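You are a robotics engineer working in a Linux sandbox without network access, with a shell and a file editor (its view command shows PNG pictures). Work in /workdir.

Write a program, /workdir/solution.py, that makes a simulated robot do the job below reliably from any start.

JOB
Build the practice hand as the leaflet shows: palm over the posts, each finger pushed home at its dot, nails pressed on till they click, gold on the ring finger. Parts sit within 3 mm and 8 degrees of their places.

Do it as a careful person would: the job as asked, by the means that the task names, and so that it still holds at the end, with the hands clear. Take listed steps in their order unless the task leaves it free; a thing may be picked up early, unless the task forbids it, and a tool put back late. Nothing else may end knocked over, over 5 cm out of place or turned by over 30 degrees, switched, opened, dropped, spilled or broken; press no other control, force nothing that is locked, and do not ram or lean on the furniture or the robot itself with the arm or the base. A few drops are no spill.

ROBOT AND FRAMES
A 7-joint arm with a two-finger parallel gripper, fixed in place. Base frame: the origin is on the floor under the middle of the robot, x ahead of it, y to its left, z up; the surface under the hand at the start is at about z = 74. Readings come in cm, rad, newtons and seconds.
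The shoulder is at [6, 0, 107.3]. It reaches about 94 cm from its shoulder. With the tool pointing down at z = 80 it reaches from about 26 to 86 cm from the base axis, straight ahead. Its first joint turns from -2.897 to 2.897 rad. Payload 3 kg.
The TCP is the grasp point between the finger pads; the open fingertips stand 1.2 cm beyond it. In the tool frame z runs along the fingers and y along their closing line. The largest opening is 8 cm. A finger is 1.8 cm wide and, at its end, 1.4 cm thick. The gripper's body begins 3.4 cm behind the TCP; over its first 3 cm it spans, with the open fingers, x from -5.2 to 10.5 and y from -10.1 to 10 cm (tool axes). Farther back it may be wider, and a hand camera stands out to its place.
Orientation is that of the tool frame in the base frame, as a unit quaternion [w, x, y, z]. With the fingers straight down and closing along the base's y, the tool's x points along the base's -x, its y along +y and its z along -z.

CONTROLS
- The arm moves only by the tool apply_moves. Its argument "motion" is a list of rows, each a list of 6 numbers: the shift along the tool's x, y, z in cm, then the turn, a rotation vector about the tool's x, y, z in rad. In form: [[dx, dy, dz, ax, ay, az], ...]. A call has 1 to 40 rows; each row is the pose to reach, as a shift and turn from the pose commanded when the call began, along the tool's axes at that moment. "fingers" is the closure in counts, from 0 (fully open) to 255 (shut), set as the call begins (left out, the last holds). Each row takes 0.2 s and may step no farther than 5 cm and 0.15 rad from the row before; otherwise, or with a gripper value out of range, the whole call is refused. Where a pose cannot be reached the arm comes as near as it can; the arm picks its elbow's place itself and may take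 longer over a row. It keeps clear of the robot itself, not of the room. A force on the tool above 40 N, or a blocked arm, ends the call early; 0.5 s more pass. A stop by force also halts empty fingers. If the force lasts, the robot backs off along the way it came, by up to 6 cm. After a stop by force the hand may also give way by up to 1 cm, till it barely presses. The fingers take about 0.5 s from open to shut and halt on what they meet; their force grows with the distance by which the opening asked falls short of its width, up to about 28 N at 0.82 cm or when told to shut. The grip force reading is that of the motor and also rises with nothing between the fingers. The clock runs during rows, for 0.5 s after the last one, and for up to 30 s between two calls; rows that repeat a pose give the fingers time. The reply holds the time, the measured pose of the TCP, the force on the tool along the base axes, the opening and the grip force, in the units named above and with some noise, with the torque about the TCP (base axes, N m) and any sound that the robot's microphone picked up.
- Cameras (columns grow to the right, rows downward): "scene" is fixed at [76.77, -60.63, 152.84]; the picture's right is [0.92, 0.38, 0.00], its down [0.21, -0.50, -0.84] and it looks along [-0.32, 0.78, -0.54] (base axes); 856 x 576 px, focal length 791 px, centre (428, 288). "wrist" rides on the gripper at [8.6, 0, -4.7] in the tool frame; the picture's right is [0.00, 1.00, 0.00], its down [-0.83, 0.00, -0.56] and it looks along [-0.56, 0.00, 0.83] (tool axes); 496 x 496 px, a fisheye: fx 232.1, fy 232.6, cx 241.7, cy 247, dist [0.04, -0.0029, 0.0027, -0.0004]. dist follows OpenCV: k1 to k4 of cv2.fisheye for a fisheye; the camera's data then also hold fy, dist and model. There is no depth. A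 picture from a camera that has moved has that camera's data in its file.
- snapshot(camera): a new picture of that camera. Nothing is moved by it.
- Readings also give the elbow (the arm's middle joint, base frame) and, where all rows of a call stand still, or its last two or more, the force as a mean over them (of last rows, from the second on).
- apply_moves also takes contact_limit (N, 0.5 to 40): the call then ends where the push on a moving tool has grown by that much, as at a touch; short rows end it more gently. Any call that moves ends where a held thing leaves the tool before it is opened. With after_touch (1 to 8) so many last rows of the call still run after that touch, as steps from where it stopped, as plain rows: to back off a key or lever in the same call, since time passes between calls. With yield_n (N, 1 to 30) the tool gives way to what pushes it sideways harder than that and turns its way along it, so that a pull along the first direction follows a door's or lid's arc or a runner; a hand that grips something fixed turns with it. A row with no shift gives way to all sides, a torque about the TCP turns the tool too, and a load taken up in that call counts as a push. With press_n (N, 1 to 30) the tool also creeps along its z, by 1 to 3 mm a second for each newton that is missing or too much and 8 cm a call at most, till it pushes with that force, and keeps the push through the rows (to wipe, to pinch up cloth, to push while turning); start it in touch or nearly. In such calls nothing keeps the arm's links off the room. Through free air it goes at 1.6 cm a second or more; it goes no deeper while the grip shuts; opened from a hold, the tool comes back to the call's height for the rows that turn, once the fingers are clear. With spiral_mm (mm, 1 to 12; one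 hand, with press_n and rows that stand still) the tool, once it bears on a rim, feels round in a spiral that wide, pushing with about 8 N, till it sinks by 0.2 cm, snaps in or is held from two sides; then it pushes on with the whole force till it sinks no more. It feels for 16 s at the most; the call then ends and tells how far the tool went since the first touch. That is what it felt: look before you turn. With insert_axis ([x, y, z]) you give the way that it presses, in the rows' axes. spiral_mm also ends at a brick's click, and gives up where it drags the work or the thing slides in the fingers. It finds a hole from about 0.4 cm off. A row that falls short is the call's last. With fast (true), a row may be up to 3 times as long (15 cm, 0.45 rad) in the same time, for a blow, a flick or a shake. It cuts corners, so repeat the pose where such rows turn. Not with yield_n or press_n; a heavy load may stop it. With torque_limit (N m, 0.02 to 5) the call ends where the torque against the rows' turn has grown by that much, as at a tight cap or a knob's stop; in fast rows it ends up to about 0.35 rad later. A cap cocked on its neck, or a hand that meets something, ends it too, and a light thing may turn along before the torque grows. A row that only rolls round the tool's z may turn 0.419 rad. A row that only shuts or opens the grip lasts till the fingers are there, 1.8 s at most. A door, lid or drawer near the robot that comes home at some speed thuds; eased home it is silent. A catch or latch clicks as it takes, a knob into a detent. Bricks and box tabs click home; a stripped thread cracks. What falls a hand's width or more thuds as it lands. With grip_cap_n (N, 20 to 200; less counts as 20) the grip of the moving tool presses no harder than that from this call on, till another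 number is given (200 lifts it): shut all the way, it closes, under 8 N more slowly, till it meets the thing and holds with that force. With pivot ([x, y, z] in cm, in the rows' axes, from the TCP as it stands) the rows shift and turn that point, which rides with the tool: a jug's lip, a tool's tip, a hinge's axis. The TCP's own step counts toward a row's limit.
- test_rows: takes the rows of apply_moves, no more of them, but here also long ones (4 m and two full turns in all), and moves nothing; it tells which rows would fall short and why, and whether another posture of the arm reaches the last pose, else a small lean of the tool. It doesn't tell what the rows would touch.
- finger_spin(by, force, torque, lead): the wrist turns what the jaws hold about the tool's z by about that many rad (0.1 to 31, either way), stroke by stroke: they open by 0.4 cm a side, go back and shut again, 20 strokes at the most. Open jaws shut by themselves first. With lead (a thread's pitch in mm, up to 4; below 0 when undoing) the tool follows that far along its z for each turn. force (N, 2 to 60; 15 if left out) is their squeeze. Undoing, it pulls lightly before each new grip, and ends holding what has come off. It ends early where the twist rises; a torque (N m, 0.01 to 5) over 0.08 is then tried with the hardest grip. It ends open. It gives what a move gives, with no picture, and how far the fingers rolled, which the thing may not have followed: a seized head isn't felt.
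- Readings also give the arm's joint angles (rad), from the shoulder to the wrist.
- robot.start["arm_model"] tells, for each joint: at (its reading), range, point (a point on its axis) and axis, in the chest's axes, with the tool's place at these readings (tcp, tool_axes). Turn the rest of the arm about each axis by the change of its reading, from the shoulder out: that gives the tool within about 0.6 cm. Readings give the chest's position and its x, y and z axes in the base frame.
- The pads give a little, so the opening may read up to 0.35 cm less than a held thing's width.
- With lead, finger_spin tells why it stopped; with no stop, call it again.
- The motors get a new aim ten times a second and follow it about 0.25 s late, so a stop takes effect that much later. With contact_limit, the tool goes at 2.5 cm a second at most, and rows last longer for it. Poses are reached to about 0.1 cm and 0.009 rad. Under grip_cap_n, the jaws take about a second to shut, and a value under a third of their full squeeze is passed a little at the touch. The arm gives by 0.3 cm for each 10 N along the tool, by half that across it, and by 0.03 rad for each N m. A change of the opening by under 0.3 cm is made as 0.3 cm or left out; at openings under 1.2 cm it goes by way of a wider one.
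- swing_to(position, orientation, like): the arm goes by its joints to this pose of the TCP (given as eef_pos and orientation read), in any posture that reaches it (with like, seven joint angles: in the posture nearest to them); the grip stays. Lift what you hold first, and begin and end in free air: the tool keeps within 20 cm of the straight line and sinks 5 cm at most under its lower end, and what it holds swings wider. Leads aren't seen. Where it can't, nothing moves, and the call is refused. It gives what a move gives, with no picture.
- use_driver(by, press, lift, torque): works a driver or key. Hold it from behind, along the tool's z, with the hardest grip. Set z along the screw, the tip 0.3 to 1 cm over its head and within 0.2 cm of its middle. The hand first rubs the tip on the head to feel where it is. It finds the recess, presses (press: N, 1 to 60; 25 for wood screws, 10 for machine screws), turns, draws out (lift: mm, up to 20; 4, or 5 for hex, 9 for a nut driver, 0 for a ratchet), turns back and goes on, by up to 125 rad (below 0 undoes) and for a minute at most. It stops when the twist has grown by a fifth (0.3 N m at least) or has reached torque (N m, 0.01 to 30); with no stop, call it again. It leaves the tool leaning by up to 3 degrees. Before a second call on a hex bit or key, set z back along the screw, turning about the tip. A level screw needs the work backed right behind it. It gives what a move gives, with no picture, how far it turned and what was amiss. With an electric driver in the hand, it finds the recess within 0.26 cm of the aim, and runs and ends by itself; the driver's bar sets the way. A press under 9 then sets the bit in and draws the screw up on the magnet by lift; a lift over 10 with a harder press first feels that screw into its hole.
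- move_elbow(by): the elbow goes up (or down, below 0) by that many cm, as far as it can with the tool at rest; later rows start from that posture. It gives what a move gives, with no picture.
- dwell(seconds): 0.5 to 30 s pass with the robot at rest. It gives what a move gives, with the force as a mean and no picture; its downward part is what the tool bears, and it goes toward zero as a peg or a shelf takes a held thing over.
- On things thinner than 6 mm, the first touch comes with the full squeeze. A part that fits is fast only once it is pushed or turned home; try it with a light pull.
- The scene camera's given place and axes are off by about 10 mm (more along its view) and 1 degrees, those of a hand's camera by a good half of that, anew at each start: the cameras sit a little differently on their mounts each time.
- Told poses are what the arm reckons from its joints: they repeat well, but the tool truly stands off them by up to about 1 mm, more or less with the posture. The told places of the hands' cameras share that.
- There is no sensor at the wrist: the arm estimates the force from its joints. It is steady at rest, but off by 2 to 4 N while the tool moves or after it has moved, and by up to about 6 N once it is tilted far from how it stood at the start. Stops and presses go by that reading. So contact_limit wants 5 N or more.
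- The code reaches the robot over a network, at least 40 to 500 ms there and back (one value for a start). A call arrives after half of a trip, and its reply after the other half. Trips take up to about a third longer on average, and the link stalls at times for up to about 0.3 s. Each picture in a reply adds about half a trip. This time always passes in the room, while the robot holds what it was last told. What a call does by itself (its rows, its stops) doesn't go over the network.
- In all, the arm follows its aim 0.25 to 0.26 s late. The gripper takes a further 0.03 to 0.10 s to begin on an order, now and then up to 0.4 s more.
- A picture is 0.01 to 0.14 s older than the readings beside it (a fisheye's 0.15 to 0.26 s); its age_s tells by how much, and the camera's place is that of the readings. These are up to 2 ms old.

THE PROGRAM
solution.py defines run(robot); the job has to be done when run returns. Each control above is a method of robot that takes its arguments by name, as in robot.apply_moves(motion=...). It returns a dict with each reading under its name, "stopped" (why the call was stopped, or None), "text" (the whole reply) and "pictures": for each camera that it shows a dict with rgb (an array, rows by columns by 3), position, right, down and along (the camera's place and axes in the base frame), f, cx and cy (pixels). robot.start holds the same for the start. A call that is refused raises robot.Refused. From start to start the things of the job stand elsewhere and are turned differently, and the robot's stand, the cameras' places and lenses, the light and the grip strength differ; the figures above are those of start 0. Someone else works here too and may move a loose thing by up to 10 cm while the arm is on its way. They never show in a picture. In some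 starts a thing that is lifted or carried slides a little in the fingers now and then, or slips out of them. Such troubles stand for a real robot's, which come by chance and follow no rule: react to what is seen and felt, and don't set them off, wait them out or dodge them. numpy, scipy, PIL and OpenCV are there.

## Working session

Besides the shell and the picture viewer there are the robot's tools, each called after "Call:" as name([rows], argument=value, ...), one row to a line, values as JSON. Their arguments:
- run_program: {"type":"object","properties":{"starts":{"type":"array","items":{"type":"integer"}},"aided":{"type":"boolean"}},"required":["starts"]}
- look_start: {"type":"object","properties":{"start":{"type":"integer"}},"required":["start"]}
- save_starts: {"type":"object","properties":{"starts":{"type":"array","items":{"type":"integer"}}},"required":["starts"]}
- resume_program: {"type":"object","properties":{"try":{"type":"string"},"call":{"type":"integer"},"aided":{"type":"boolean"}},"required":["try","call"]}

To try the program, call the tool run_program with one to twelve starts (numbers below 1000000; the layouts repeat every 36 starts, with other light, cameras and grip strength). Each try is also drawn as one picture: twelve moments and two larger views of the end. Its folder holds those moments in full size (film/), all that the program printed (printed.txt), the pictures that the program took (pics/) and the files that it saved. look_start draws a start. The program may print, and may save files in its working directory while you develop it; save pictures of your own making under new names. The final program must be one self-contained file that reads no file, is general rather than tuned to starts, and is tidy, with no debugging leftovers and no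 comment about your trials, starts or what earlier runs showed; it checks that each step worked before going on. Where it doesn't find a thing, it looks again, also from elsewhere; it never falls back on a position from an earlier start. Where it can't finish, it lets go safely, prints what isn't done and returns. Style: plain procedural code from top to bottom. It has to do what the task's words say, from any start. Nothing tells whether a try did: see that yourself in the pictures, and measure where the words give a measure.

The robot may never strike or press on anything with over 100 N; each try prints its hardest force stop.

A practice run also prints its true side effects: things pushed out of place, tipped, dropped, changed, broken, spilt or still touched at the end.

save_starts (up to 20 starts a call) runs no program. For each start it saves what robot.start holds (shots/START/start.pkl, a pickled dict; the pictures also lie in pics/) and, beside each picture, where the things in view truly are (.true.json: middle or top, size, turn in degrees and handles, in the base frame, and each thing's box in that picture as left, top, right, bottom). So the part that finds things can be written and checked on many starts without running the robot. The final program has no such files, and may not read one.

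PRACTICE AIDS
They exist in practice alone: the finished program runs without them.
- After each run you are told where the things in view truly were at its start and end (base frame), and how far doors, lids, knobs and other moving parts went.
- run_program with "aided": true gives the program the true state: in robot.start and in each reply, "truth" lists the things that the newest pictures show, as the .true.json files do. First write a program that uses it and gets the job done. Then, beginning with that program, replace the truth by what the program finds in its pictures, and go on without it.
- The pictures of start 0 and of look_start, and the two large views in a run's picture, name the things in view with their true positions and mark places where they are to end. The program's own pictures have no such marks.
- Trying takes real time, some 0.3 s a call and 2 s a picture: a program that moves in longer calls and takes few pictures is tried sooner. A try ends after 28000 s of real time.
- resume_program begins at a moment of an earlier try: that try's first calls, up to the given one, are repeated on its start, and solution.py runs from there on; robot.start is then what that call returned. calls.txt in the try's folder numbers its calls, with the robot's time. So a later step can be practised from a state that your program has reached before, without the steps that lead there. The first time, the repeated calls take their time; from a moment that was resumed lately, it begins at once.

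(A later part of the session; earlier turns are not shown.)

```bash
cd /workdir && sed -n 1010,1420p solution.py
```

```text
    for turn in (0, -0.5, 0.5, -1.1, 1.1):
        rough, score = glance(np.clip(first + turn, -1.9, 1.9))
        if score > 0.4:
            pose, score = glance(bearing(bot, rough[:3, 3]))
            if score > 0.55 and norm(pose[:3, 3] - rough[:3, 3]) < 4:
                bot['stand'] = pose
                bot.setdefault('leaflet', at_height(pose, TABLE) @ frame(LEAFLET_FOOT))
                return
    raise Trouble('the stand is not to be found')


def calibrate(bot):
    """Finds how the camera really sits on the hand, from views of the palm from many sides."""
    search(bot, ['palm'])
    if 'palm' not in bot['parts']:
        raise Trouble('the palm is not to be found')
    model, palm = palm_model(), bot['parts']['palm']
    middle = apply(palm, model['centre'])
    traced = []
    for turn, distance, slant, roll in [(0, 16, 10, 20), (0, 16, 10, -20), (0, 16, -8, 0), (0, 15, 40, 0),
                                        (-60, 16, 20, 0), (0, 22, 30, 0), (60, 16, 20, 0), (120, 17, 20, 0)]:
        view = look_at(bot, middle, distance, np.radians(slant), np.radians(roll), bearing(bot, middle) + np.radians(turn))
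        pose, score = best_of(find(bot, view, model, raised(palm, height), 3.5, 0.15) for height in range(-3, 4))
        pose, share, edges = measure(bot, [view], model, pose, LOOSE, (6, 4, 2.5, 1.5))
        if score > 0.4 and share > 0.55:
            traced.append(edges)
    if len(traced) < 5:
        raise Trouble('the palm was not seen well enough to calibrate the camera')

    def misfits(values):
        mount, pose = bot['told_mount'] @ twist(values[:6]), palm @ twist(values[6:])
        return [np.concatenate([misfit(edge, inv(edge['view']['tool'] @ mount) @ pose) for edge in edges]) for edges in traced]

    play = [0.5, 0.5, 1.0] + [0.012] * 3 + [2, 2, 1, 0.1, 0.1, 0.2]
    values = solve(lambda values: np.concatenate(misfits(values)), play, 20.0)
    values += solve(lambda more: np.concatenate(misfits(values + more)), play, 1.0)
    if max(np.median(np.abs(gaps)) for gaps in misfits(values)) > 0.8:
        raise Trouble('the views of the palm do not agree')
    bot['mount'], bot['parts']['palm'] = bot['told_mount'] @ twist(values[:6]), palm @ twist(values[6:])


def find_leaflet(bot):
    """Measures the leaflet's foot in the view of the stand. Unless it shows clearly, all behind the stand is kept clear of."""
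    guess = bot['leaflet'] @ frame(5.0)
    pose, score = find(bot, bot['views']['stand'], leaflet_model(), guess @ frame(0, 2.0), 8, 0.4, 0.25)
    if score > 0.65:
        bot['leaflet'] = pose @ frame(-0.5, offset(guess, pose)[1])


# ---------------------------------------------------------------- taking hold and putting down

def grips_for(name):
    """The ways to hold a part so that it can be put in its place."""
    for backwards, degrees in lattice((0, 1), range(-39, 16, 3)):
        heading, pitch = np.pi * backwards, np.radians(degrees)
        lean = np.sin(pitch) * (-1 if backwards else 1)
        cost = abs(degrees) / 10 + 2 * backwards
        if name == 'palm':
            for shift in np.arange(-0.8, 2.5, 0.4) if degrees > -30 else ():
                yield Grip(tool_at((shift - 1.2, 0, 2.3), heading, pitch), FULL_OPENING, cost + 3 * backwards + 3 * abs(shift))
        elif name in FINGERS:
            length, middle = FINGERS[name]['length'], -0.3 - FINGERS[name]['length'] / 2
            places = [(middle, 0), (2.0 - length, 0), (-1.8, 0), (1.0 - length, -2.6), (-1.0, 2.6)]
            for (x, slide), roll in lattice(places, (0.0, -0.2, 0.2)):
                tips = tips_at((x, 0, 0.35 + 0.8 * abs(lean) + 0.5 * abs(roll)), heading, pitch, roll)
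                yield Grip(tips, FINGERS[name]['width'] + 1.1,
                           cost + 0.5 * abs(x - middle) + 15 * abs(roll) + 2 * abs(slide), slide=slide)
        else:
            for turn in np.radians(np.arange(-30, 31, 5)):
                yield Grip(tips_at((-0.2 + lean, 0, -0.17 + 0.6 * abs(lean)), heading, pitch), 2.8, cost + 7 * abs(turn), turn)


def spine_of(name, pose):
    """Points along the middle of a finger or a nail."""
    along = np.linspace(0.7 - FINGERS[name]['length'], -0.7, 10) if name in FINGERS else (0, -1)
    return apply(pose, [(x, 0, 0) for x in along])


def back_of(name, pose):
    """Points on the upper side of a finger."""
    length, width = FINGERS[name]['length'], FINGERS[name]['width']
    x, angle = np.array(lattice(np.linspace(0.3 - length, 0, 20), np.linspace(0, np.pi, 13))).T
    height = np.interp(x, (HOLE_INSET - length, -DOT_INSET), (HOLE_HEIGHT, DOT_HEIGHT))
    return apply(pose, np.c_[x, width / 2 * np.cos(angle), height / 2 * (1 + np.sin(angle))])


def lifted_clear(bot, name, pose, opening):
    """Raises a grip as far as needed for the jaws to stay above the stand's edge, and not to catch a finger along with a nail."""
    corners = apply(pose, [(x * JAW[0] / 2, y * (opening / 2 + JAW[1]), FINGERTIP) for x, y in lattice((-1, 1), (-1, 1))])
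    if bot['parts'][name][2, 3] < TABLE + STAND_SIZE[2] - 0.3 and on_stand(bot, corners, 0.3).any():
        pose = raised(pose, max(0.0, TABLE + STAND_SIZE[2] + 0.05 - corners[:, 2].min()))
    if name not in NAILS or not on_stand(bot, pose[:3, 3], 3.0):
        return pose
    backs = np.concatenate([back_of(finger, bot['parts'][finger]) for finger in FINGERS])
    for lift in np.arange(0, 2.0, 0.05):
        x, y, z = apply(inv(raised(pose, lift)), backs).T
        if not np.any((np.abs(x) < JAW[0] / 2 + 0.05) & (np.abs(y) < opening / 2 + JAW[1]) & (z < FINGERTIP + 0.05)):
            break
    return raised(pose, lift)


def lift_for(bot, name, grip):
    """By how much a grip has to be raised, where the jaws come down or where they shut."""
    poses = [bot['parts'][name] @ frame(slide, yaw=grip.turn) @ grip.pose for slide in {0.0, grip.slide}]
    return max(lifted_clear(bot, name, pose, grip.opening)[2, 3] - pose[2, 3] for pose in poses)


def obstacles(bot, name):
    """The holders, the posts and the small parts other than this one, as discs: pairs of a point and a radius."""
    posts = apply(place_of_palm(bot), [(-POST_PITCH / 2, 0, 0), (POST_PITCH / 2, 0, 0)])
    return [(holder, 0.7) for holder in bot['holders']] + [(post, 0.6) for post in posts] + [
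        (point, 1.05 if other in FINGERS else 0.7)
        for other, part in bot['parts'].items() if other not in (name, 'palm') for point in spine_of(other, part)]


def hindrance(bot, name, pose, opening):
    """A cost for bringing the open jaws down at a pose: for what is known to be there, and for having failed there."""
    points, radii = zip(*obstacles(bot, name))
    x, y, _ = np.abs(apply(inv(levelled(pose @ frame(z=FINGERTIP))), points)).T
    inner = (CUFF[1] if name == 'palm' else opening) / 2
    overlap = radii + np.min([JAW[0] / 2 - x, y - inner, opening / 2 + JAW[1] - y], axis=0)
    return 10 * max(0.0, overlap.max()) + sum(12 * np.exp(-norm((pose - tried)[:2] @ (0, 0, FINGERTIP, 1)))
                                              * np.cos(yaw_of(pose) - yaw_of(tried)) ** 4 for tried in bot['blocked'])


def plan(bot, name, targets, grips=None):
    """The handiest grip that serves both where the part is and at one of the targets, and that target; the first is preferred."""
    part, best = bot['parts'][name], (np.inf, None, None)
    for grip in sorted(grips or grips_for(name), key=lambda grip: grip.cost):
        start = part @ frame(grip.slide, yaw=grip.turn) @ grip.pose
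        if grip.cost > best[0] or not usable(bot, start):
            continue
        lift = lift_for(bot, name, grip)
        cost = grip.cost + hindrance(bot, name, start, grip.opening)
        cost += 0 if lift == 0 else 50 * lift + 20 * abs(start[2, 0]) + 20 * abs(start[2, 1])
        cost += 3 * max(0.0, TABLE + BOARD + HOLDER_HEIGHT + 0.8 - body_height(start)) if name in NAILS else 0
        for rank, target in enumerate(targets):
            spare = min(spare_reach(bot, start), spare_reach(bot, target @ grip.pose))
            total = cost + 10 * rank + 2 * max(0.0, 2.5 - spare)
            if total < best[0] and usable(bot, target @ grip.pose):
                best = total, grip, target
    if best[1] is None:
        raise Trouble('the %s cannot be reached' % label(name))
    return best[1:]


def confirm(bot, name):
    """A last look at a part from above its grip. Refines its pose, or reports that it has moved."""
    model, known, view = model_of(name), bot['parts'][name], look(bot)
    pose, share, _ = measure(bot, [view], model, known, LYING, (7, 4, 2.5, 1.5))
    shift = norm(apply(pose, model['centre']) - apply(known, model['centre']))
    if share < 0.45 or shift > 0.5:
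        raise Trouble('the %s is not where it was' % label(name))
    bot['parts'][name] = measure(bot, bot['views'][name] + [view], model, known, LEVEL, (2.5, 1.5))[0]
    return bot['parts'][name]


def pick(bot, name, grip):
    """Shuts the jaws on a part that has just been located. Gives its pose in the tool's frame."""
    thinnest, hover, slack = (4.0, 5.0, 0.25) if name == 'palm' else (0.8, 2.4, 0.4) if name in FINGERS else (EMPTY, 2.0, 0.25)
    part = bot['parts'][name]
    travel(bot, raised(part @ frame(yaw=grip.turn) @ grip.pose, hover), fingers=counts(max(grip.opening, 3.0)))
    part = (part if bot['upset'].get(name) else confirm(bot, name)) @ frame(yaw=grip.turn)
    entry, end = (lifted_clear(bot, name, part @ frame(slide) @ grip.pose, grip.opening) for slide in (grip.slide, 0))
    go(bot, at_height(entry, bot['aim'][2, 3] - 0.3), step=1.0, fingers=counts(grip.opening))
    if nudge(bot, entry, 8, 0.4) > slack or (grip.slide and nudge(bot, end, 8, 0.3) > slack):
        bot['blocked'].append(entry)
        raise Trouble('the jaws met something on the way down to the %s' % label(name))
    reached = set_jaws(bot, 0)
    if not thinnest < reached < grip.opening - 0.4 or bot['tool'][2, 3] > end[2, 3] + slack + 0.15:
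        bot['blocked'].append(entry)
        raise Trouble('the jaws did not get the %s' % label(name))
    landing = (inv(part) @ bot['tool'])[:3, 3] - grip.pose[:3, 3]
    bot['holding'], bot['blocked'] = name, []
    return inv(frame(landing[0], 0, landing[2]) @ grip.pose)


def carry(bot, name, held, pose):
    """Brings the part in the jaws to a pose, no higher than the hand calls for, and makes sure that it came along."""
    end = pose @ inv(held)
    posts = place_of_palm(bot)[:3, 3]
    past_posts = name == 'palm' or min(norm(passed[:2, 3] - posts[:2]) for passed in path(bot, bot['aim'], end, 1.0)) < 8.5
    underside = posts[2] + 0.6 + (POST_HEIGHT if past_posts else PALM_HEIGHT)
    height = underside + (PIN_LENGTH if name in NAILS else 0) + end[2, 3] - pose[2, 3]
    try:
        travel(bot, end, step=2.5, height=height)
    finally:
        bot['parts'][name] = at_height(bot['tool'] @ held, resting_at(bot, name, bot['tool'][:3, 3])[2, 3])
    if bot['reply']['width'] < EMPTY:
        raise Trouble('the %s slipped out of the jaws' % label(name))


def palm_in_hand(bot, view, held):
    """Measures how the palm sits in the jaws now."""
    pose = measure(bot, [view], held_palm_model(), view['tool'] @ held, SLIDING, (20, 16, 12, 8, 5))[0]
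    pose, share, _ = measure(bot, [view], held_palm_model(), pose, LOOSE)
    if share < 0.4:
        raise Trouble('the palm has shifted too far in the jaws')
    return inv(view['tool']) @ pose


def nail_in_hand(bot, view, name, held):
    """Measures how far a nail sits to one side of the tool."""
    pose, share, _ = measure(bot, [view], model_of(name), view['tool'] @ held, (0, 0.06, 0.1, 0, 0, 0), (5, 3, 2, 1.5))
    return held @ frame(0, offset(pose, view['tool'] @ held)[1]) if share > 0.45 else held


def let_go(bot, clearance=0.8):
    """Opens the jaws just enough and lifts them clear."""
    bot['holding'] = None
    set_jaws(bot, bot['reply']['width'] + clearance)
    move(bot, raised(bot['tool'], 3.0), step=1.0)


def set_down(bot, name, held, pose):
    """Lowers the part from above a pose until it rests, and lets go. Gives False if something is in the way."""
    short = nudge(bot, raised(pose, 0.45) @ inv(held), 6, 0.25)
    if bot['reply']['width'] < EMPTY:
        raise Trouble('the %s slipped out of the jaws' % label(name))
    if short > 0.25:
        go(bot, raised(bot['tool'], 1.0), step=0.5)
        return False
    if nudge(bot, raised(pose, -0.3) @ inv(held), 5, 0.08) < 0.05 and not bot['reply']['stopped']:
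        nudge(bot, at_height(pose, TABLE - 0.2) @ inv(held), 5, 0.1)
    rest = levelled(bot['tool'] @ held)
    bot['parts'][name] = at_height(rest, pose[2, 3]) if abs(rest[2, 3] - pose[2, 3]) < 0.5 else rest
    let_go(bot)
    return True


def put(bot, name, held, *places):
    """Sets the part in the jaws down at the first of these places that is free. Tells whether that was the very first."""
    for place in places:
        carry(bot, name, held, raised(place, POST_HEIGHT + 1.0 if name == 'palm' else 2.2))
        if set_down(bot, name, held, place):
            return place is places[0]
    raise Trouble('there is no free place for the %s' % label(name))


def get_clear(bot):
    """After any trouble: puts down what the jaws still hold, where they are, and lifts them."""
    bot['aim'] = bot['tool']
    if bot['holding'] and bot['reply']['width'] > EMPTY:
        nudge(bot, at_height(bot['tool'], TABLE + FINGERTIP), 5, 0.15)
    bot['holding'] = None
    if bot['reply']['grasp_force'] > 5:
        set_jaws(bot, bot['reply']['width'] + 0.8)
    move(bot, raised(bot['tool'], max(1.0, TRAVEL_HEIGHT + 1 - bot['tool'][2, 3])), step=1.5)


def insist(bot, step, *arguments, tries=6):
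    """Repeats a step until it tells that its work is done."""
    reason = 'it did not stay in place'
    for _ in range(tries):
        try:
            lift_elbow(bot)
            if step(bot, *arguments) is not False:
                return
        except (Trouble, bot['robot'].Refused) as trouble:
            reason = str(trouble)
            get_clear(bot)
            if isinstance(trouble, Lost):
                break
            print('Trying again:', reason)
    raise Trouble(reason)


# ---------------------------------------------------------------- setting fallen parts right

def rub(bot, over, force, way):
    """Bears lightly on a part with the shut jaws, about at a pose, and draws them along a way."""
    travel(bot, raised(over, 1.5), fingers=255)
    go(bot, raised(over, 0.4), step=0.4)
    feel(bot, raised(over, -1.0), force)
    move(bot, frame(*way) @ bot['aim'], step=0.05, settle=2)
    go(bot, raised(bot['aim'], 0.5), step=0.1)


def drag_clear(bot, name):
    """Drags a finger sideways, away from the stand's edge, till a jaw fits in between. One on its side needs a full roll."""
    finger, middle = bot['parts'][name], -FINGERS[name]['length'] / 2
    centre = apply(finger, (middle, 0, 0))
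    outward = bot['stand'][:2, 1] * np.sign(apply(inv(bot['stand']), centre)[1])
    way = outward * (2.5 if bot['upset'][name] else np.clip(3.3 - beyond_stand(bot, centre), 0.5, 2.5))
    touches = [Grip(tips_at((middle, 0, 1.6 + JAW[0] / 2 * abs(np.sin(pitch))), heading, pitch), 0.0, abs(pitch))
               for heading, pitch in lattice((0, np.pi), (0, 0.25, -0.25, -0.5))]
    touch, bot['parts'][name] = plan(bot, name, [frame(*way) @ finger], touches)
    rub(bot, finger @ touch.pose @ frame(0, 0.7 * outward @ (finger @ touch.pose)[:2, 1]), 6, way)


def free_corner(bot, name):
    """A place for a finger on the stand that the hand leaves free."""
    return bot['stand'] @ frame(FINGERS[name]['length'] / 2 - 8.2, -8.9)


def move_finger(bot, name, *targets):
    """Lays a finger at one of the targets, going round in front of the palm, or first makes room for the jaws."""
    origin = bot['parts'][name]
    grip, target = plan(bot, name, targets)
    if lift_for(bot, name, grip) > 0.3:
        return drag_clear(bot, name)
    held = pick(bot, name, grip)
    if offset(origin, bot['stand'])[1] > 4 and offset(target, bot['stand'])[1] < -2:
        carry(bot, name, held, frame(*apply(bot['stand'], (-9.0, 2.0, PALM_HEIGHT + 0.6)), yaw_of(target))
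              @ frame(FINGERS[name]['length'] / 2))
    if not put(bot, name, held, target, origin):
        follow_hand(bot)


def set_finger_right(bot, name):
    """Brings a finger that lies on its side or back to the free corner, where a rising stroke of one pad tips it over."""
    finger, middle, opening = bot['parts'][name], -FINGERS[name]['length'] / 2, 3.6
    along, across, _, turn = offset(finger @ frame(middle), free_corner(bot, name) @ frame(middle))
    if abs(along) > 1.0 or abs(across) > 0.4 or abs(turn) > 0.2:
        return move_finger(bot, name, free_corner(bot, name))
    stroke = [finger @ tips_at((middle, pad - opening / 2, height), 0) for pad, height in ((1.4, 0.3), (-0.5, 1.4), (-2.3, 1.55))]
    travel(bot, raised(stroke[0], 2.4), fingers=counts(opening))
    if nudge(bot, stroke[0], 8, 0.3) > 0.3:
        raise Trouble('the jaws met something beside the %s' % label(name))
    bot['parts'][name] = finger @ frame(0, -2.3)
    go(bot, *stroke[1:], step=0.3)
    go(bot, raised(bot['aim'], 1.5), step=0.5)


def find_bench(bot):
    """The room that the palm leaves on its board, with x pointing away from the straightest four of the nails' holders."""
    def axes(points):
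        return np.linalg.svd((points - points.mean(0))[:, :2])

    four = min((np.delete(bot['holders'], k, axis=0) for k in range(len(NAILS))), key=lambda points: axes(points)[1][1])
    along, across = axes(four)[2]
    row = four.mean(0)[:2] + along * np.median((bot['holders'] - four.mean(0))[:, :2] @ along)
    across = across * np.sign(across @ (apply(bot['parts']['palm'], (-4.75, -1.2, 0))[:2] - row))
    bench = frame(*row, TABLE + BOARD, np.arctan2(across[1], across[0]))
    return min((bench @ frame(7.0, y) for y in (-3.5, 3.5)), key=lambda place: norm(place[:2, 3]))


def places_on_bench(bot):
    """Where a nail can be laid down: best with its point the way that turning it over calls for."""
    return [bot['bench'] @ frame(0, 0, 0.45, np.pi + turn) for turn in (0, 0.3, -0.3, 1.0, -1.0, 2.0, -2.0, np.pi)]


def room_at(bot, name, points):
    """How far points are from the known things around a nail, and from the stand's edge on the nail's side of it."""
    palm = [(apply(bot['parts']['palm'], (x, 0, 0)), radius) for x, radius in ((-6.5, 4.3), (-1.5, 3.0), (1.5, 3.0))]
    centres, radii = (np.array(column) for column in zip(*palm, *obstacles(bot, name)))
    gaps = np.min(norm(points[:, None, :2] - centres[:, :2], axis=2) - radii, axis=1)
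    return np.minimum(gaps, beyond_stand(bot, points) * (-1 if on_stand(bot, bot['parts'][name][:3, 3]) else 1))


def free_lane(bot, name):
    """The tool's poses at both ends of a push that takes a nail to more open ground, or None if there is no room for one."""
    middle = apply(bot['parts'][name], model_of(name)['centre'])
    best = (-np.inf, None)
    for angle, aside in lattice(np.radians(range(0, 360, 15)), (0, -0.4, 0.4, -0.8, 0.8, -1.1, 1.1)):
        lane = frame(*middle - (0, 0, 0.45), yaw_of(bot['stand']) + angle) @ frame(0, aside)
        width = room_at(bot, name, apply(lane, [(x, y, 0) for x, y in lattice(np.arange(-3.5, 4), (-JAW[1], 0, JAW[1]))])).min()
        goal = room_at(bot, name, apply(lane, [(4.5, -aside, 0)]))[0]
        for heading, pitch in lattice((0, np.pi), (0, 0.27, -0.25, -0.5)):
            ends = [lane @ tips_at((x, 0, JAW[0] / 2 * abs(np.sin(pitch))), heading, pitch) for x in (-2.5, 2.6)]
            merit = 10 * min(width, 0.25) + min(goal, 3.0) - np.cos(angle) - abs(aside) - 2 * abs(pitch)
            if width > -0.2 and merit > best[0] and all(usable(bot, end) for end in ends):
                best = merit, ends
    return best[1]


def sweep(bot, name, start, end):
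    """Pushes a nail along a lane with the shut jaws, at the height that they get down to behind it."""
    travel(bot, raised(start, 2.5), fingers=255)
    short = nudge(bot, start, 5, 0.15)
    if short > 0.1:
        go(bot, raised(start, short + 0.2), step=0.2)
    nudge(bot, at_height(end, bot['aim'][2, 3]), 6, 0.25)
    shift = bot['tool'][:2, 3] - start[:2, 3]
    go(bot, frame(*-0.1 * shift) @ raised(bot['tool'], 3.0), step=1.0)
    bot['parts'][name], bot['blocked'] = frame(*0.7 * shift) @ bot['parts'][name], []


def to_bench(bot, name):
    """Brings a loose nail to the bench in whichever grip finds room, or first pushes it to where there is room."""
    model, grips = model_of(name), []
    level = lying_level(bot['parts'][name], frame(*model['centre']))
    lowest = apply(bot['parts'][name], model['patches'][0]['points'])[:, 2].min()
    for heading, shift in lattice(np.radians(np.arange(0, 360, 15)), np.linspace(-0.9, 0.9, 7)):
        slant = abs(np.sin(heading))
        for pitch, cost in ((0, 0), (-0.25, 2.5), (-0.5, 5), (0.25, 20), (-0.7, 45)):
            ahead = shift * (1 - abs(pitch)) + 1.2 * pitch
            tips = frame(-0.5, yaw=heading) @ tips_at((ahead, 0, 0.8 * abs(np.sin(pitch)) - 0.3), 0, pitch)
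            grips.append(Grip(tips, 2.5 + 1.2 * slant, slant + 3 * abs(np.sin(2 * heading)) + 3 * abs(shift) + cost))
    bot['parts'][name], bot['upset'][name] = at_height(level, min(level[2, 3], lowest + 0.35)), True
    grip, place = plan(bot, name, places_on_bench(bot), grips)
    lane = free_lane(bot, name) if lift_for(bot, name, grip) > 0.3 or len(bot['blocked']) > 2 else None
    if lane:
        sweep(bot, name, *lane)
    else:
        put(bot, name, pick(bot, name, grip), place)


def pinch(bot):
    """Shuts the jaws on a nail so lightly that it can swivel between the pads."""
    opening = 1.37
    for _ in range(14):
        set_jaws(bot, opening + 0.5)
        set_jaws(bot, opening)
        force = bot['reply']['grasp_force']
        if 0.9 < force < 2.3:
            return
        opening += 0.01 if force > 1.5 else -0.01
    raise Trouble('the jaws did not get the nail')
```

```bash
cd /workdir && sed -n 1420,1818p solution.py
```

```text
def turn_over(bot, name):
    """Rights a nail that lies on its back: pinches it, tips its point down, and trails the point along the board till it lies.

    A pinch that tightens, or a hand that bears down, would drag the board along and ends the attempt.
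    """
    nail = at_height(levelled(bot['parts'][name]), TABLE + BOARD)

    def jaws(ahead, height, pitch):
        return nail @ tips_at((-0.7 - ahead, 0, height + JAW[0] / 2 * abs(np.sin(pitch))), np.pi, pitch)

    bot['blocked'].append(jaws(0, 0, 0))
    travel(bot, jaws(0, 2.0, 0.28), fingers=counts(2.8))
    lift_elbow(bot)
    if nudge(bot, jaws(0, 0.07, 0.28), 6, 0.2) > 0.2:
        raise Trouble('the jaws met something on the way down to the %s' % label(name))
    pinch(bot)
    bot['blocked'] = []
    go(bot, jaws(0, 2.0, 0.28), jaws(-1.5, 2.0, -0.82), jaws(-1.5, 1.0, -0.82), step=0.8)
    trail = [(-1.3, 0.55, -0.82), (-0.5, 0.45, -0.82), (0.2, 0.4, -0.82), (0.9, 0.35, -0.82), (1.6, 0.3, -0.82),
             (2.0, 0.3, -0.62), (2.4, 0.3, -0.41), (2.8, 0.3, -0.2), (3.2, 0.3, 0.0)]
    for ahead, height, pitch in trail:
        move(bot, jaws(ahead, height, pitch), step=0.12)
        if bot['reply']['grasp_force'] > 15 or bot['reply']['force'][2] > 10 or bot['reply']['stopped']:
            break
    let_go(bot, 1.0)
    bot['parts'][name] = nail @ frame(-0.5 - ahead, 0, PIN_LENGTH, np.pi)


def roll_upright(bot, name):
    """Rolls a nail that rests on one edge back onto its point, like a log."""
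    nail = bot['parts'][name]
    shell = apply(nail, model_of(name)['patches'][0]['points'])
    ridge = shell[np.argmax(shell[:, 2])]
    rub(bot, tips_at(ridge, bearing(bot, ridge)) @ frame(0, JAW[1] / 2), 3, 1.12 * nail[2, 1] * nail[:2, 1])


def set_nail_right(bot, name):
    """Does the next thing that a loose nail needs. Gives True once it rests on the bench on its pin and its point."""
    nail, upset = bot['parts'][name], bot['upset'][name]
    along, across, _, turn = offset(nail, places_on_bench(bot)[0])
    if bot['blocked'] or np.hypot(along, across) > (2.0 if upset else 4.5) or (abs(turn) if upset else tilt_of(nail)) > 0.5:
        to_bench(bot, name)
    elif upset:
        turn_over(bot, name)
    elif abs(nail[2, 1]) > 0.2:
        roll_upright(bot, name)
    else:
        return True
    return False


# ---------------------------------------------------------------- the steps; each gives True once it sees its work done

def locate_posts(bot):
    """Where the palm belongs, from three views of the posts."""
    model = posts_model()
    for _ in range(2):
        guess = place_of_palm(bot)
        views = []
        for x, y in ((-1, -5), (-1, 5), (-2, 0)):
            travel(bot, guess @ tool_at((x, y, 7), 0), fingers=0)
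            views.append(look(bot))
        pose, score = find(bot, views[0], model, guess, 2.5, 0.12)
        pose, share, _ = measure(bot, views, model, pose, LYING, (8, 5, 3, 2))
        if score > 0.25 and share > 0.5:
            bot['stand'] = pose @ inv(frame(*POSTS_ON_STAND))
            return pose
        find_stand(bot)
    raise Trouble('the posts are not to be found')


def mount_palm(bot):
    """Lowers the palm over the posts; by way of the room in front of them if it hides them or has to be gripped anew."""
    palm = locate(bot, 'palm')
    stand, score = find(bot, bot['views']['palm'][0], stand_model(), bot['stand'], 2, 0.15, 0.25)
    along, across, above, turn = offset(palm, stand @ frame(*POSTS_ON_STAND))
    if score > 0.35 and np.hypot(along, across) < 2.2 and abs(above) < 0.25 and abs(turn) < 0.15 and tilt_of(palm) < 0.04:
        return True
    along, across, _, _ = offset(place_of_palm(bot), palm)
    hides_posts = np.hypot(along - np.clip(along, -9, 1), across) < 7
    posts = place_of_palm(bot) if hides_posts else locate_posts(bot)
    in_front = posts @ frame(-9.0)
    grip, target = plan(bot, 'palm', [in_front] if hides_posts else [posts, in_front])
    held = pick(bot, 'palm', grip)
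    if target is in_front:
        put(bot, 'palm', held, in_front, palm)
        return False
    carry(bot, 'palm', held, raised(posts, POST_HEIGHT + 1.0))
    for x, y in ((0, 0), (0, 0), (0.25, 0), (-0.25, 0), (0, 0.25), (0, -0.25)):
        held = palm_in_hand(bot, look(bot), held)
        place = posts @ frame(x, y)
        go(bot, raised(place, POST_HEIGHT + 0.4) @ inv(held), step=0.5)
        if nudge(bot, raised(place, 1.0) @ inv(held), 8, 0.15) < 0.4 and set_down(bot, 'palm', held, place):
            return False
        go(bot, raised(place, POST_HEIGHT + 1.0) @ inv(held), step=0.5)
    put(bot, 'palm', held, palm)
    raise Trouble('the palm does not go over the posts')


def shift_hand(bot, palm):
    """Notes a new pose of the palm, and takes all that is on the stand to have moved along."""
    motion = palm @ inv(bot['parts']['palm'])
    bot['parts'].update({name: motion @ pose for name, pose in bot['parts'].items() if on_stand(bot, pose[:3, 3])}, palm=palm)


def follow_hand(bot):
    """Finds the palm anew, and with it the stand."""
    known = bot['parts']['palm']
    try:
        palm = levelled(locate(bot, 'palm'))
    finally:
        bot['parts']['palm'] = known
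    shift_hand(bot, palm)
    bot['stand'] = at_height(palm, TABLE + STAND_SIZE[2]) @ inv(frame(*POSTS_ON_STAND))


def see_palm(bot, views):
    """Measures the palm on its posts again. Tells whether it is still about where it was."""
    pose, score = find(bot, views[0], palm_model(), bot['parts']['palm'], 1.5, 0.1)
    pose, share, _ = measure(bot, views, palm_model(), pose, LEVEL)
    if score < 0.2 or share < 0.5:
        return False
    shift_hand(bot, pose)
    return True


def survey_hand(bot, name, guess):
    """Measures the palm, and a finger that should be near a pose in the palm's frame. Tells whether it is there."""
    for _ in range(2):
        palm = bot['parts']['palm']
        middle = apply(palm @ guess, (-0.35 * FINGERS[name]['length'], 0, 1.5))
        views = [look_at(bot, middle, 12, 0.15, roll, yaw_of(palm @ seat_of(name))) for roll in (-0.25, 0.25)]
        if see_palm(bot, views):
            break
        follow_hand(bot)
    pose, score = best_of(find(bot, view, finger_model(name), bot['parts']['palm'] @ guess, 2.0, 0.3) for view in views)
    pose, share, _ = measure(bot, views, finger_model(name), pose, LEVEL)
    if score < 0.3 or share < 0.5:
        return False
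    bot['parts'][name], bot['views'][name], bot['upset'][name] = pose, views, False
    return True


def is_home(bot, name):
    along, across, above, turn = offset(bot['parts'][name], bot['parts']['palm'] @ seat_of(name))
    return abs(along) < 0.13 and abs(across) < 0.2 and abs(above) < 0.25 and abs(turn) < 0.075


def before_peg(bot, name):
    """Whether a finger lies lined up in front of its peg, or part of the way on it."""
    along, across, above, turn = offset(bot['parts'][name], bot['parts']['palm'] @ seat_of(name))
    return -4.5 < along < 0.4 and abs(across) < 0.8 and abs(above) < 0.3 and abs(turn) < 0.2


def push_home(bot, name):
    """Takes a finger near its tip, where the jaws clear its neighbours, and slides it onto its peg."""
    seat = bot['parts']['palm'] @ seat_of(name)
    along = offset(bot['parts'][name], seat)[0]
    held = pick(bot, name, Grip(tips_at((0.9 - FINGERS[name]['length'], 0, 0.25), 0), FINGERS[name]['width'] + 0.6))
    seat = at_height(seat, (bot['tool'] @ held)[2, 3])
    if along < -PEG_LENGTH - 0.1:
        go(bot, seat @ frame(-PEG_LENGTH - 0.4, 0, 0.03) @ inv(held), step=0.4)
    short = nudge(bot, seat @ frame(0.15, 0, 0.03) @ inv(held), 6, 0.1)
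    if short > 0.6:
        go(bot, seat @ frame(-PEG_LENGTH - 1.0, 0, 0.03) @ inv(held), step=0.3)
    bot['parts'][name] = levelled(bot['tool'] @ held)
    bot['aim'] = bot['tool']
    let_go(bot, 0.5)


def lay_out(bot, name):
    """Lays a finger in front of its peg; by way of the free corner if it has to be turned over or gripped anew."""
    lined_up = name in bot['parts'] and before_peg(bot, name)
    if not (lined_up and survey_hand(bot, name, inv(bot['parts']['palm']) @ bot['parts'][name]) and before_peg(bot, name)):
        locate(bot, name)
    if bot['upset'][name]:
        follow_hand(bot)
        set_finger_right(bot, name)
    elif not before_peg(bot, name):
        move_finger(bot, name, bot['parts']['palm'] @ seat_of(name) @ frame(-PEG_LENGTH - 1.5), free_corner(bot, name))
    else:
        return bool(lined_up)
    return False


def mount_finger(bot, name):
    if not lay_out(bot, name):
        return False
    if is_home(bot, name):
        return True
    push_home(bot, name)
    return False


def skew_of_palm(bot):
    """Measures the palm and the stand from above. Gives the palm's pose in the frame of its place."""
    for _ in range(2):
        views = [look_at(bot, apply(bot['stand'], (1, 0, 0)), 21, 0.1, roll) for roll in (-0.15, 0.15)]
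        if see_palm(bot, views):
            guess = bot['parts']['palm'] @ inv(frame(*POSTS_ON_STAND))
            stand, share, _ = measure(bot, views, stand_model(), guess, LEVEL, (12, 8, 5, 3, 1.5))
            if share > 0.4:
                bot['stand'], bot['views']['palm'] = at_height(stand, TABLE + STAND_SIZE[2]), views
                return at_height(inv(place_of_palm(bot)) @ bot['parts']['palm'], 0)
        follow_hand(bot)
    raise Trouble('the hand does not show clearly from above')


def square_palm(bot, tolerance):
    """Centres the palm on its posts, whose play is enough to swing the fingertips out of their places."""
    skew = skew_of_palm(bot)
    tips = np.array([(seat_of(name) @ bed_of(name))[:3, 3] for name in FINGERS])
    if norm(apply(skew, tips) - tips, axis=1).max() < tolerance + 0.015 * bot['attempts']['square']:
        return True
    bot['attempts']['square'] += 1
    grip, _ = plan(bot, 'palm', [place_of_palm(bot)])
    held = pick(bot, 'palm', grip)
    place = bot['parts']['palm'] @ inv(skew)
    for part in (1.0, 0.5, 0.5, 0.3):
        palm = at_height(levelled(bot['tool'] @ held), place[2, 3])
        move(bot, palm @ twist(part * untwist(inv(palm) @ place)) @ inv(palm) @ bot['aim'], step=0.05, settle=2)
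    let_go(bot)
    return False


def bed_on_hand(bot, name):
    """Where a nail belongs when its finger is home and straight: midway between where the palm and the posts call for it."""
    finger = NAILS[name]
    by_palm, by_posts = (at_height(palm @ seat_of(finger), bot['parts'][finger][2, 3]) @ bed_of(finger)
                         for palm in (bot['parts']['palm'], place_of_palm(bot)))
    return by_palm @ frame(0, np.clip(offset(by_posts, by_palm)[1] / 2, -0.15, 0.15))


def nail_on(bot, name):
    """Measures a nail on its fingertip. Tells whether it is there."""
    model = model_of(name)
    for _ in range(2):
        bed = bed_on_hand(bot, name)
        views = [look_at(bot, apply(bed, (0.4, 0, 0.2)), 11, 0.15, roll, yaw_of(bed)) for roll in (-0.3, 0.3)]
        if see_palm(bot, views):
            break
        follow_hand(bot)
    pose, score = find(bot, views[0], model, bed, 0.8, 0.6)
    pose, share, _ = measure(bot, views, model, pose, LEVEL)
    if score < 0.3 or share < 0.5 or pin_shows(bot, views, name, pose):
        return False
    bot['parts'][name], bot['views'][name], bot['upset'][name] = pose, views, False
    return True


def twist_on_finger(bot, name):
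    """By how much a nail is turned on its finger, which may itself be swung a little on its peg."""
    _, across, _, turn = offset(bot['parts'][name], bed_on_hand(bot, name))
    return turn - across / bed_of(NAILS[name])[0, 3]


def straighten(bot, name, clicked):
    """Takes a nail on its fingertip and brings it, and the finger with it, into line. A clicked nail no longer turns."""
    turn = twist_on_finger(bot, name)
    held = pick(bot, name, Grip(tips_at((-0.2, 0, -0.1), 0), 2.2 + abs(turn), turn=0.0 if clicked else -turn))
    bed = at_height(bed_on_hand(bot, name), (bot['tool'] @ held)[2, 3])
    nudge(bot, bed @ frame(yaw=turn if clicked else 0.0) @ inv(held), 8, 0.1)
    let_go(bot, 0.6)


def press(bot, name):
    """Presses a nail that sits in its hole with the shut jaws until it clicks."""
    over = at_height(levelled(bot['parts'][name]), bed_on_hand(bot, name)[2, 3])
    over = over @ tips_at((-0.1, 0, NAIL_SECTIONS[4][2]), 0)
    travel(bot, raised(over, 1.5), fingers=255)
    go(bot, raised(over, 0.55), step=0.4)
    feel(bot, raised(over, -1.6), 33)
    go(bot, raised(bot['aim'], 1.0), step=0.3)
    go(bot, raised(over, 2.5), step=0.5)


def hover_over_hole(bot, name, held):
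    """Carries a nail over the hole of its finger. Gives its place there as seen from close by, and that view."""
    finger = NAILS[name]
    hole = dict(centre=(0, 0, 0), patches=[dict(kind='hole', points=circle(0, 0, 0, 0.19), whole=True)])
    for _ in range(2):
        bed = at_height(frame(*(bot['parts'][finger] @ bed_of(finger))[:3, 3], yaw_of(bed_on_hand(bot, name))),
                        bed_on_hand(bot, name)[2, 3])
        heading = yaw_of(bed @ inv(held))
        carry(bot, name, held, frame(1.5 * np.cos(heading), 1.5 * np.sin(heading), 2.8) @ bed)
        view = dict(look(bot), opening=2 * NAIL_SECTIONS[4][1])
        seen, share, _ = measure(bot, [view], hole, bed, (1, 1, 0, 0, 0, 0))
        if share > 0.5 and norm(seen[:2, 3] - bed[:2, 3]) < 0.35:
            return frame(*0.5 * (seen[:3, 3] - bed[:3, 3])) @ bed, view
        survey_hand(bot, finger, seat_of(finger))
    return bed, view


def seat_pin(bot, held, bed):
    """Lowers a nail till its pin is in the hole, trying around the aim if it meets the rim. Tells whether it got in."""
    rings = [(radius * np.cos(angle), radius * np.sin(angle)) for radius, count in ((0.14, 6), (0.27, 10))
             for angle in 2 * np.pi * np.arange(count) / count]
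    go(bot, raised(bed, 2.0) @ inv(held), step=0.8)
    rim = 0.0
    for x, y in [(0, 0)] + rings + [(0, 0)]:
        place = bed @ frame(x, y) @ inv(held)
        go(bot, raised(place, PIN_LENGTH + 0.5), step=0.3)
        sink_true(bot, raised(place, PIN_LENGTH + 0.1))
        feel(bot, place, 5)
        height = bot['tool'][2, 3] - place[2, 3]
        if bot['reply']['stopped'] or bot['reply']['width'] < NAIL_GRIPPED[0]:
            raise Trouble('the nail has shifted in the jaws')
        if height < max(0.28, rim - 0.33):
            return True
        rim = max(rim, height)
        go(bot, raised(place, PIN_LENGTH + 0.5), step=0.3)
    return False


def fasten_nail(bot, name):
    """Straightens or presses a nail that sits in its hole. Tells whether neither is needed any more."""
    along, across, above, _ = offset(bot['parts'][name], bed_on_hand(bot, name))
    attempts, clicked = bot['attempts'], bot['clicks'] > bot['clicks_before'][name]
    crooked = along < -0.17 or abs(across) > 0.12 or (abs(twist_on_finger(bot, name)) > 0.06 and not clicked)
    if crooked and attempts['straighten', name, clicked] < 3:
        attempts['straighten', name, clicked] += 1
        straighten(bot, name, clicked)
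    elif clicked or (attempts['press', name] >= 2 and above < NAIL_PROUD):
        return True
    else:
        attempts['press', name] += 1
        press(bot, name)
    return False


def mount_nail(bot, name):
    if name in bot['parts'] and norm(offset(bot['parts'][name], bed_on_hand(bot, name))[:2]) < 1.0 and nail_on(bot, name):
        return fasten_nail(bot, name)
    strayed = name in bot['parts'] and on_stand(bot, bot['parts'][name][:3, 3])
    if not strayed and not mount_finger(bot, NAILS[name]):
        return False
    nail = locate(bot, name)
    loose = bot['upset'][name] or tilt_of(nail) > 0.1 or not in_holder(bot, nail)
    if loose and not set_nail_right(bot, name):
        return False
    grip, _ = plan(bot, name, [bed_on_hand(bot, name)])
    held = pick(bot, name, grip)
    if not (ROLLED_WIDTH if loose else NAIL_GRIPPED[0]) < bot['reply']['width'] < NAIL_GRIPPED[1] + abs(grip.turn):
        bot['blocked'].append(bot['tool'])
        raise Trouble('the %s sits badly in the jaws' % label(name))
    bot['clicks_before'][name] = bot['clicks']
    go(bot, raised(bot['aim'], PIN_LENGTH + 0.3), step=0.3)
    bed, view = hover_over_hole(bot, name, held)
    held = nail_in_hand(bot, view, name, held)
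    if not seat_pin(bot, held, bed):
        put(bot, name, held, at_height(frame(*bot['bench'][:3, 3], yaw_of(bed)), TABLE + BOARD + PIN_LENGTH))
        raise Trouble('the pin of the %s does not find its hole' % label(name))
    bot['parts'][name] = at_height(bed_on_hand(bot, name), (bot['tool'] @ held)[2, 3])
    across = offset(bot['parts'][name], bed)[1]
    go(bot, frame(*across * bed[:3, 1]) @ bot['tool'], step=0.1)
    let_go(bot, 0.6)
    return False


def check_hand(bot):
    """Looks the whole hand over, and sets right the first thing that has shifted."""
    return square_palm(bot, 0.18) and all(mount_nail(bot, name) for name in NAILS)


def take_stock(bot):
    """Finds the small parts roughly. The farthest red nail goes to the little finger, whose grip suits a long reach."""
    search(bot, list(NAILS))
    if not all(name in bot['parts'] for name in NAILS):
        raise Trouble('some nails are not to be found')
    reds = [name for name in NAILS if name.startswith('red')]
    poses = sorted((bot['parts'][name] for name in reds), key=lambda pose: norm(pose[:2, 3] - bot['shoulder'][:2]))
    bot['parts'].update(zip(reds, poses))
    bot['holders'] = [apply(bot['parts'][name], (-0.6, 0, 0)) + 0.6 * bot['stand'][:3, 0] for name in NAILS]
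    bot['bench'] = find_bench(bot)
    search(bot, list(FINGERS), apply(bot['stand'], (0, 32, 0)))


def run(robot):
    bot = connect(robot)
    steps = [('the palm', mount_palm, ())]
    steps += [('laying out the ' + label(name), lay_out, (name,)) for name in NAILS.values()]
    steps += [('pushing home the ' + label(name), mount_finger, (name,)) for name in FINGERS]
    steps += [('squaring the palm', square_palm, (0.1,))]
    steps += [('the nail of the ' + label(finger), mount_nail, (name,)) for name, finger in NAILS.items()]
    steps += [('the last check', check_hand, ())]
    try:
        insist(bot, find_stand, tries=2)
        insist(bot, calibrate, tries=3)
        find_leaflet(bot)
        insist(bot, take_stock, tries=2)
        while steps:
            insist(bot, steps[0][1], *steps[0][2], tries=32)
            steps.pop(0)
    except Trouble as trouble:
        print('Stopped because %s. Not done: %s.' % (trouble, ', '.join(step[0] for step in steps)))
    else:
        print('The hand is built.')
    move(bot, at_height(bot['aim'], TABLE + 20), fingers=0)
```

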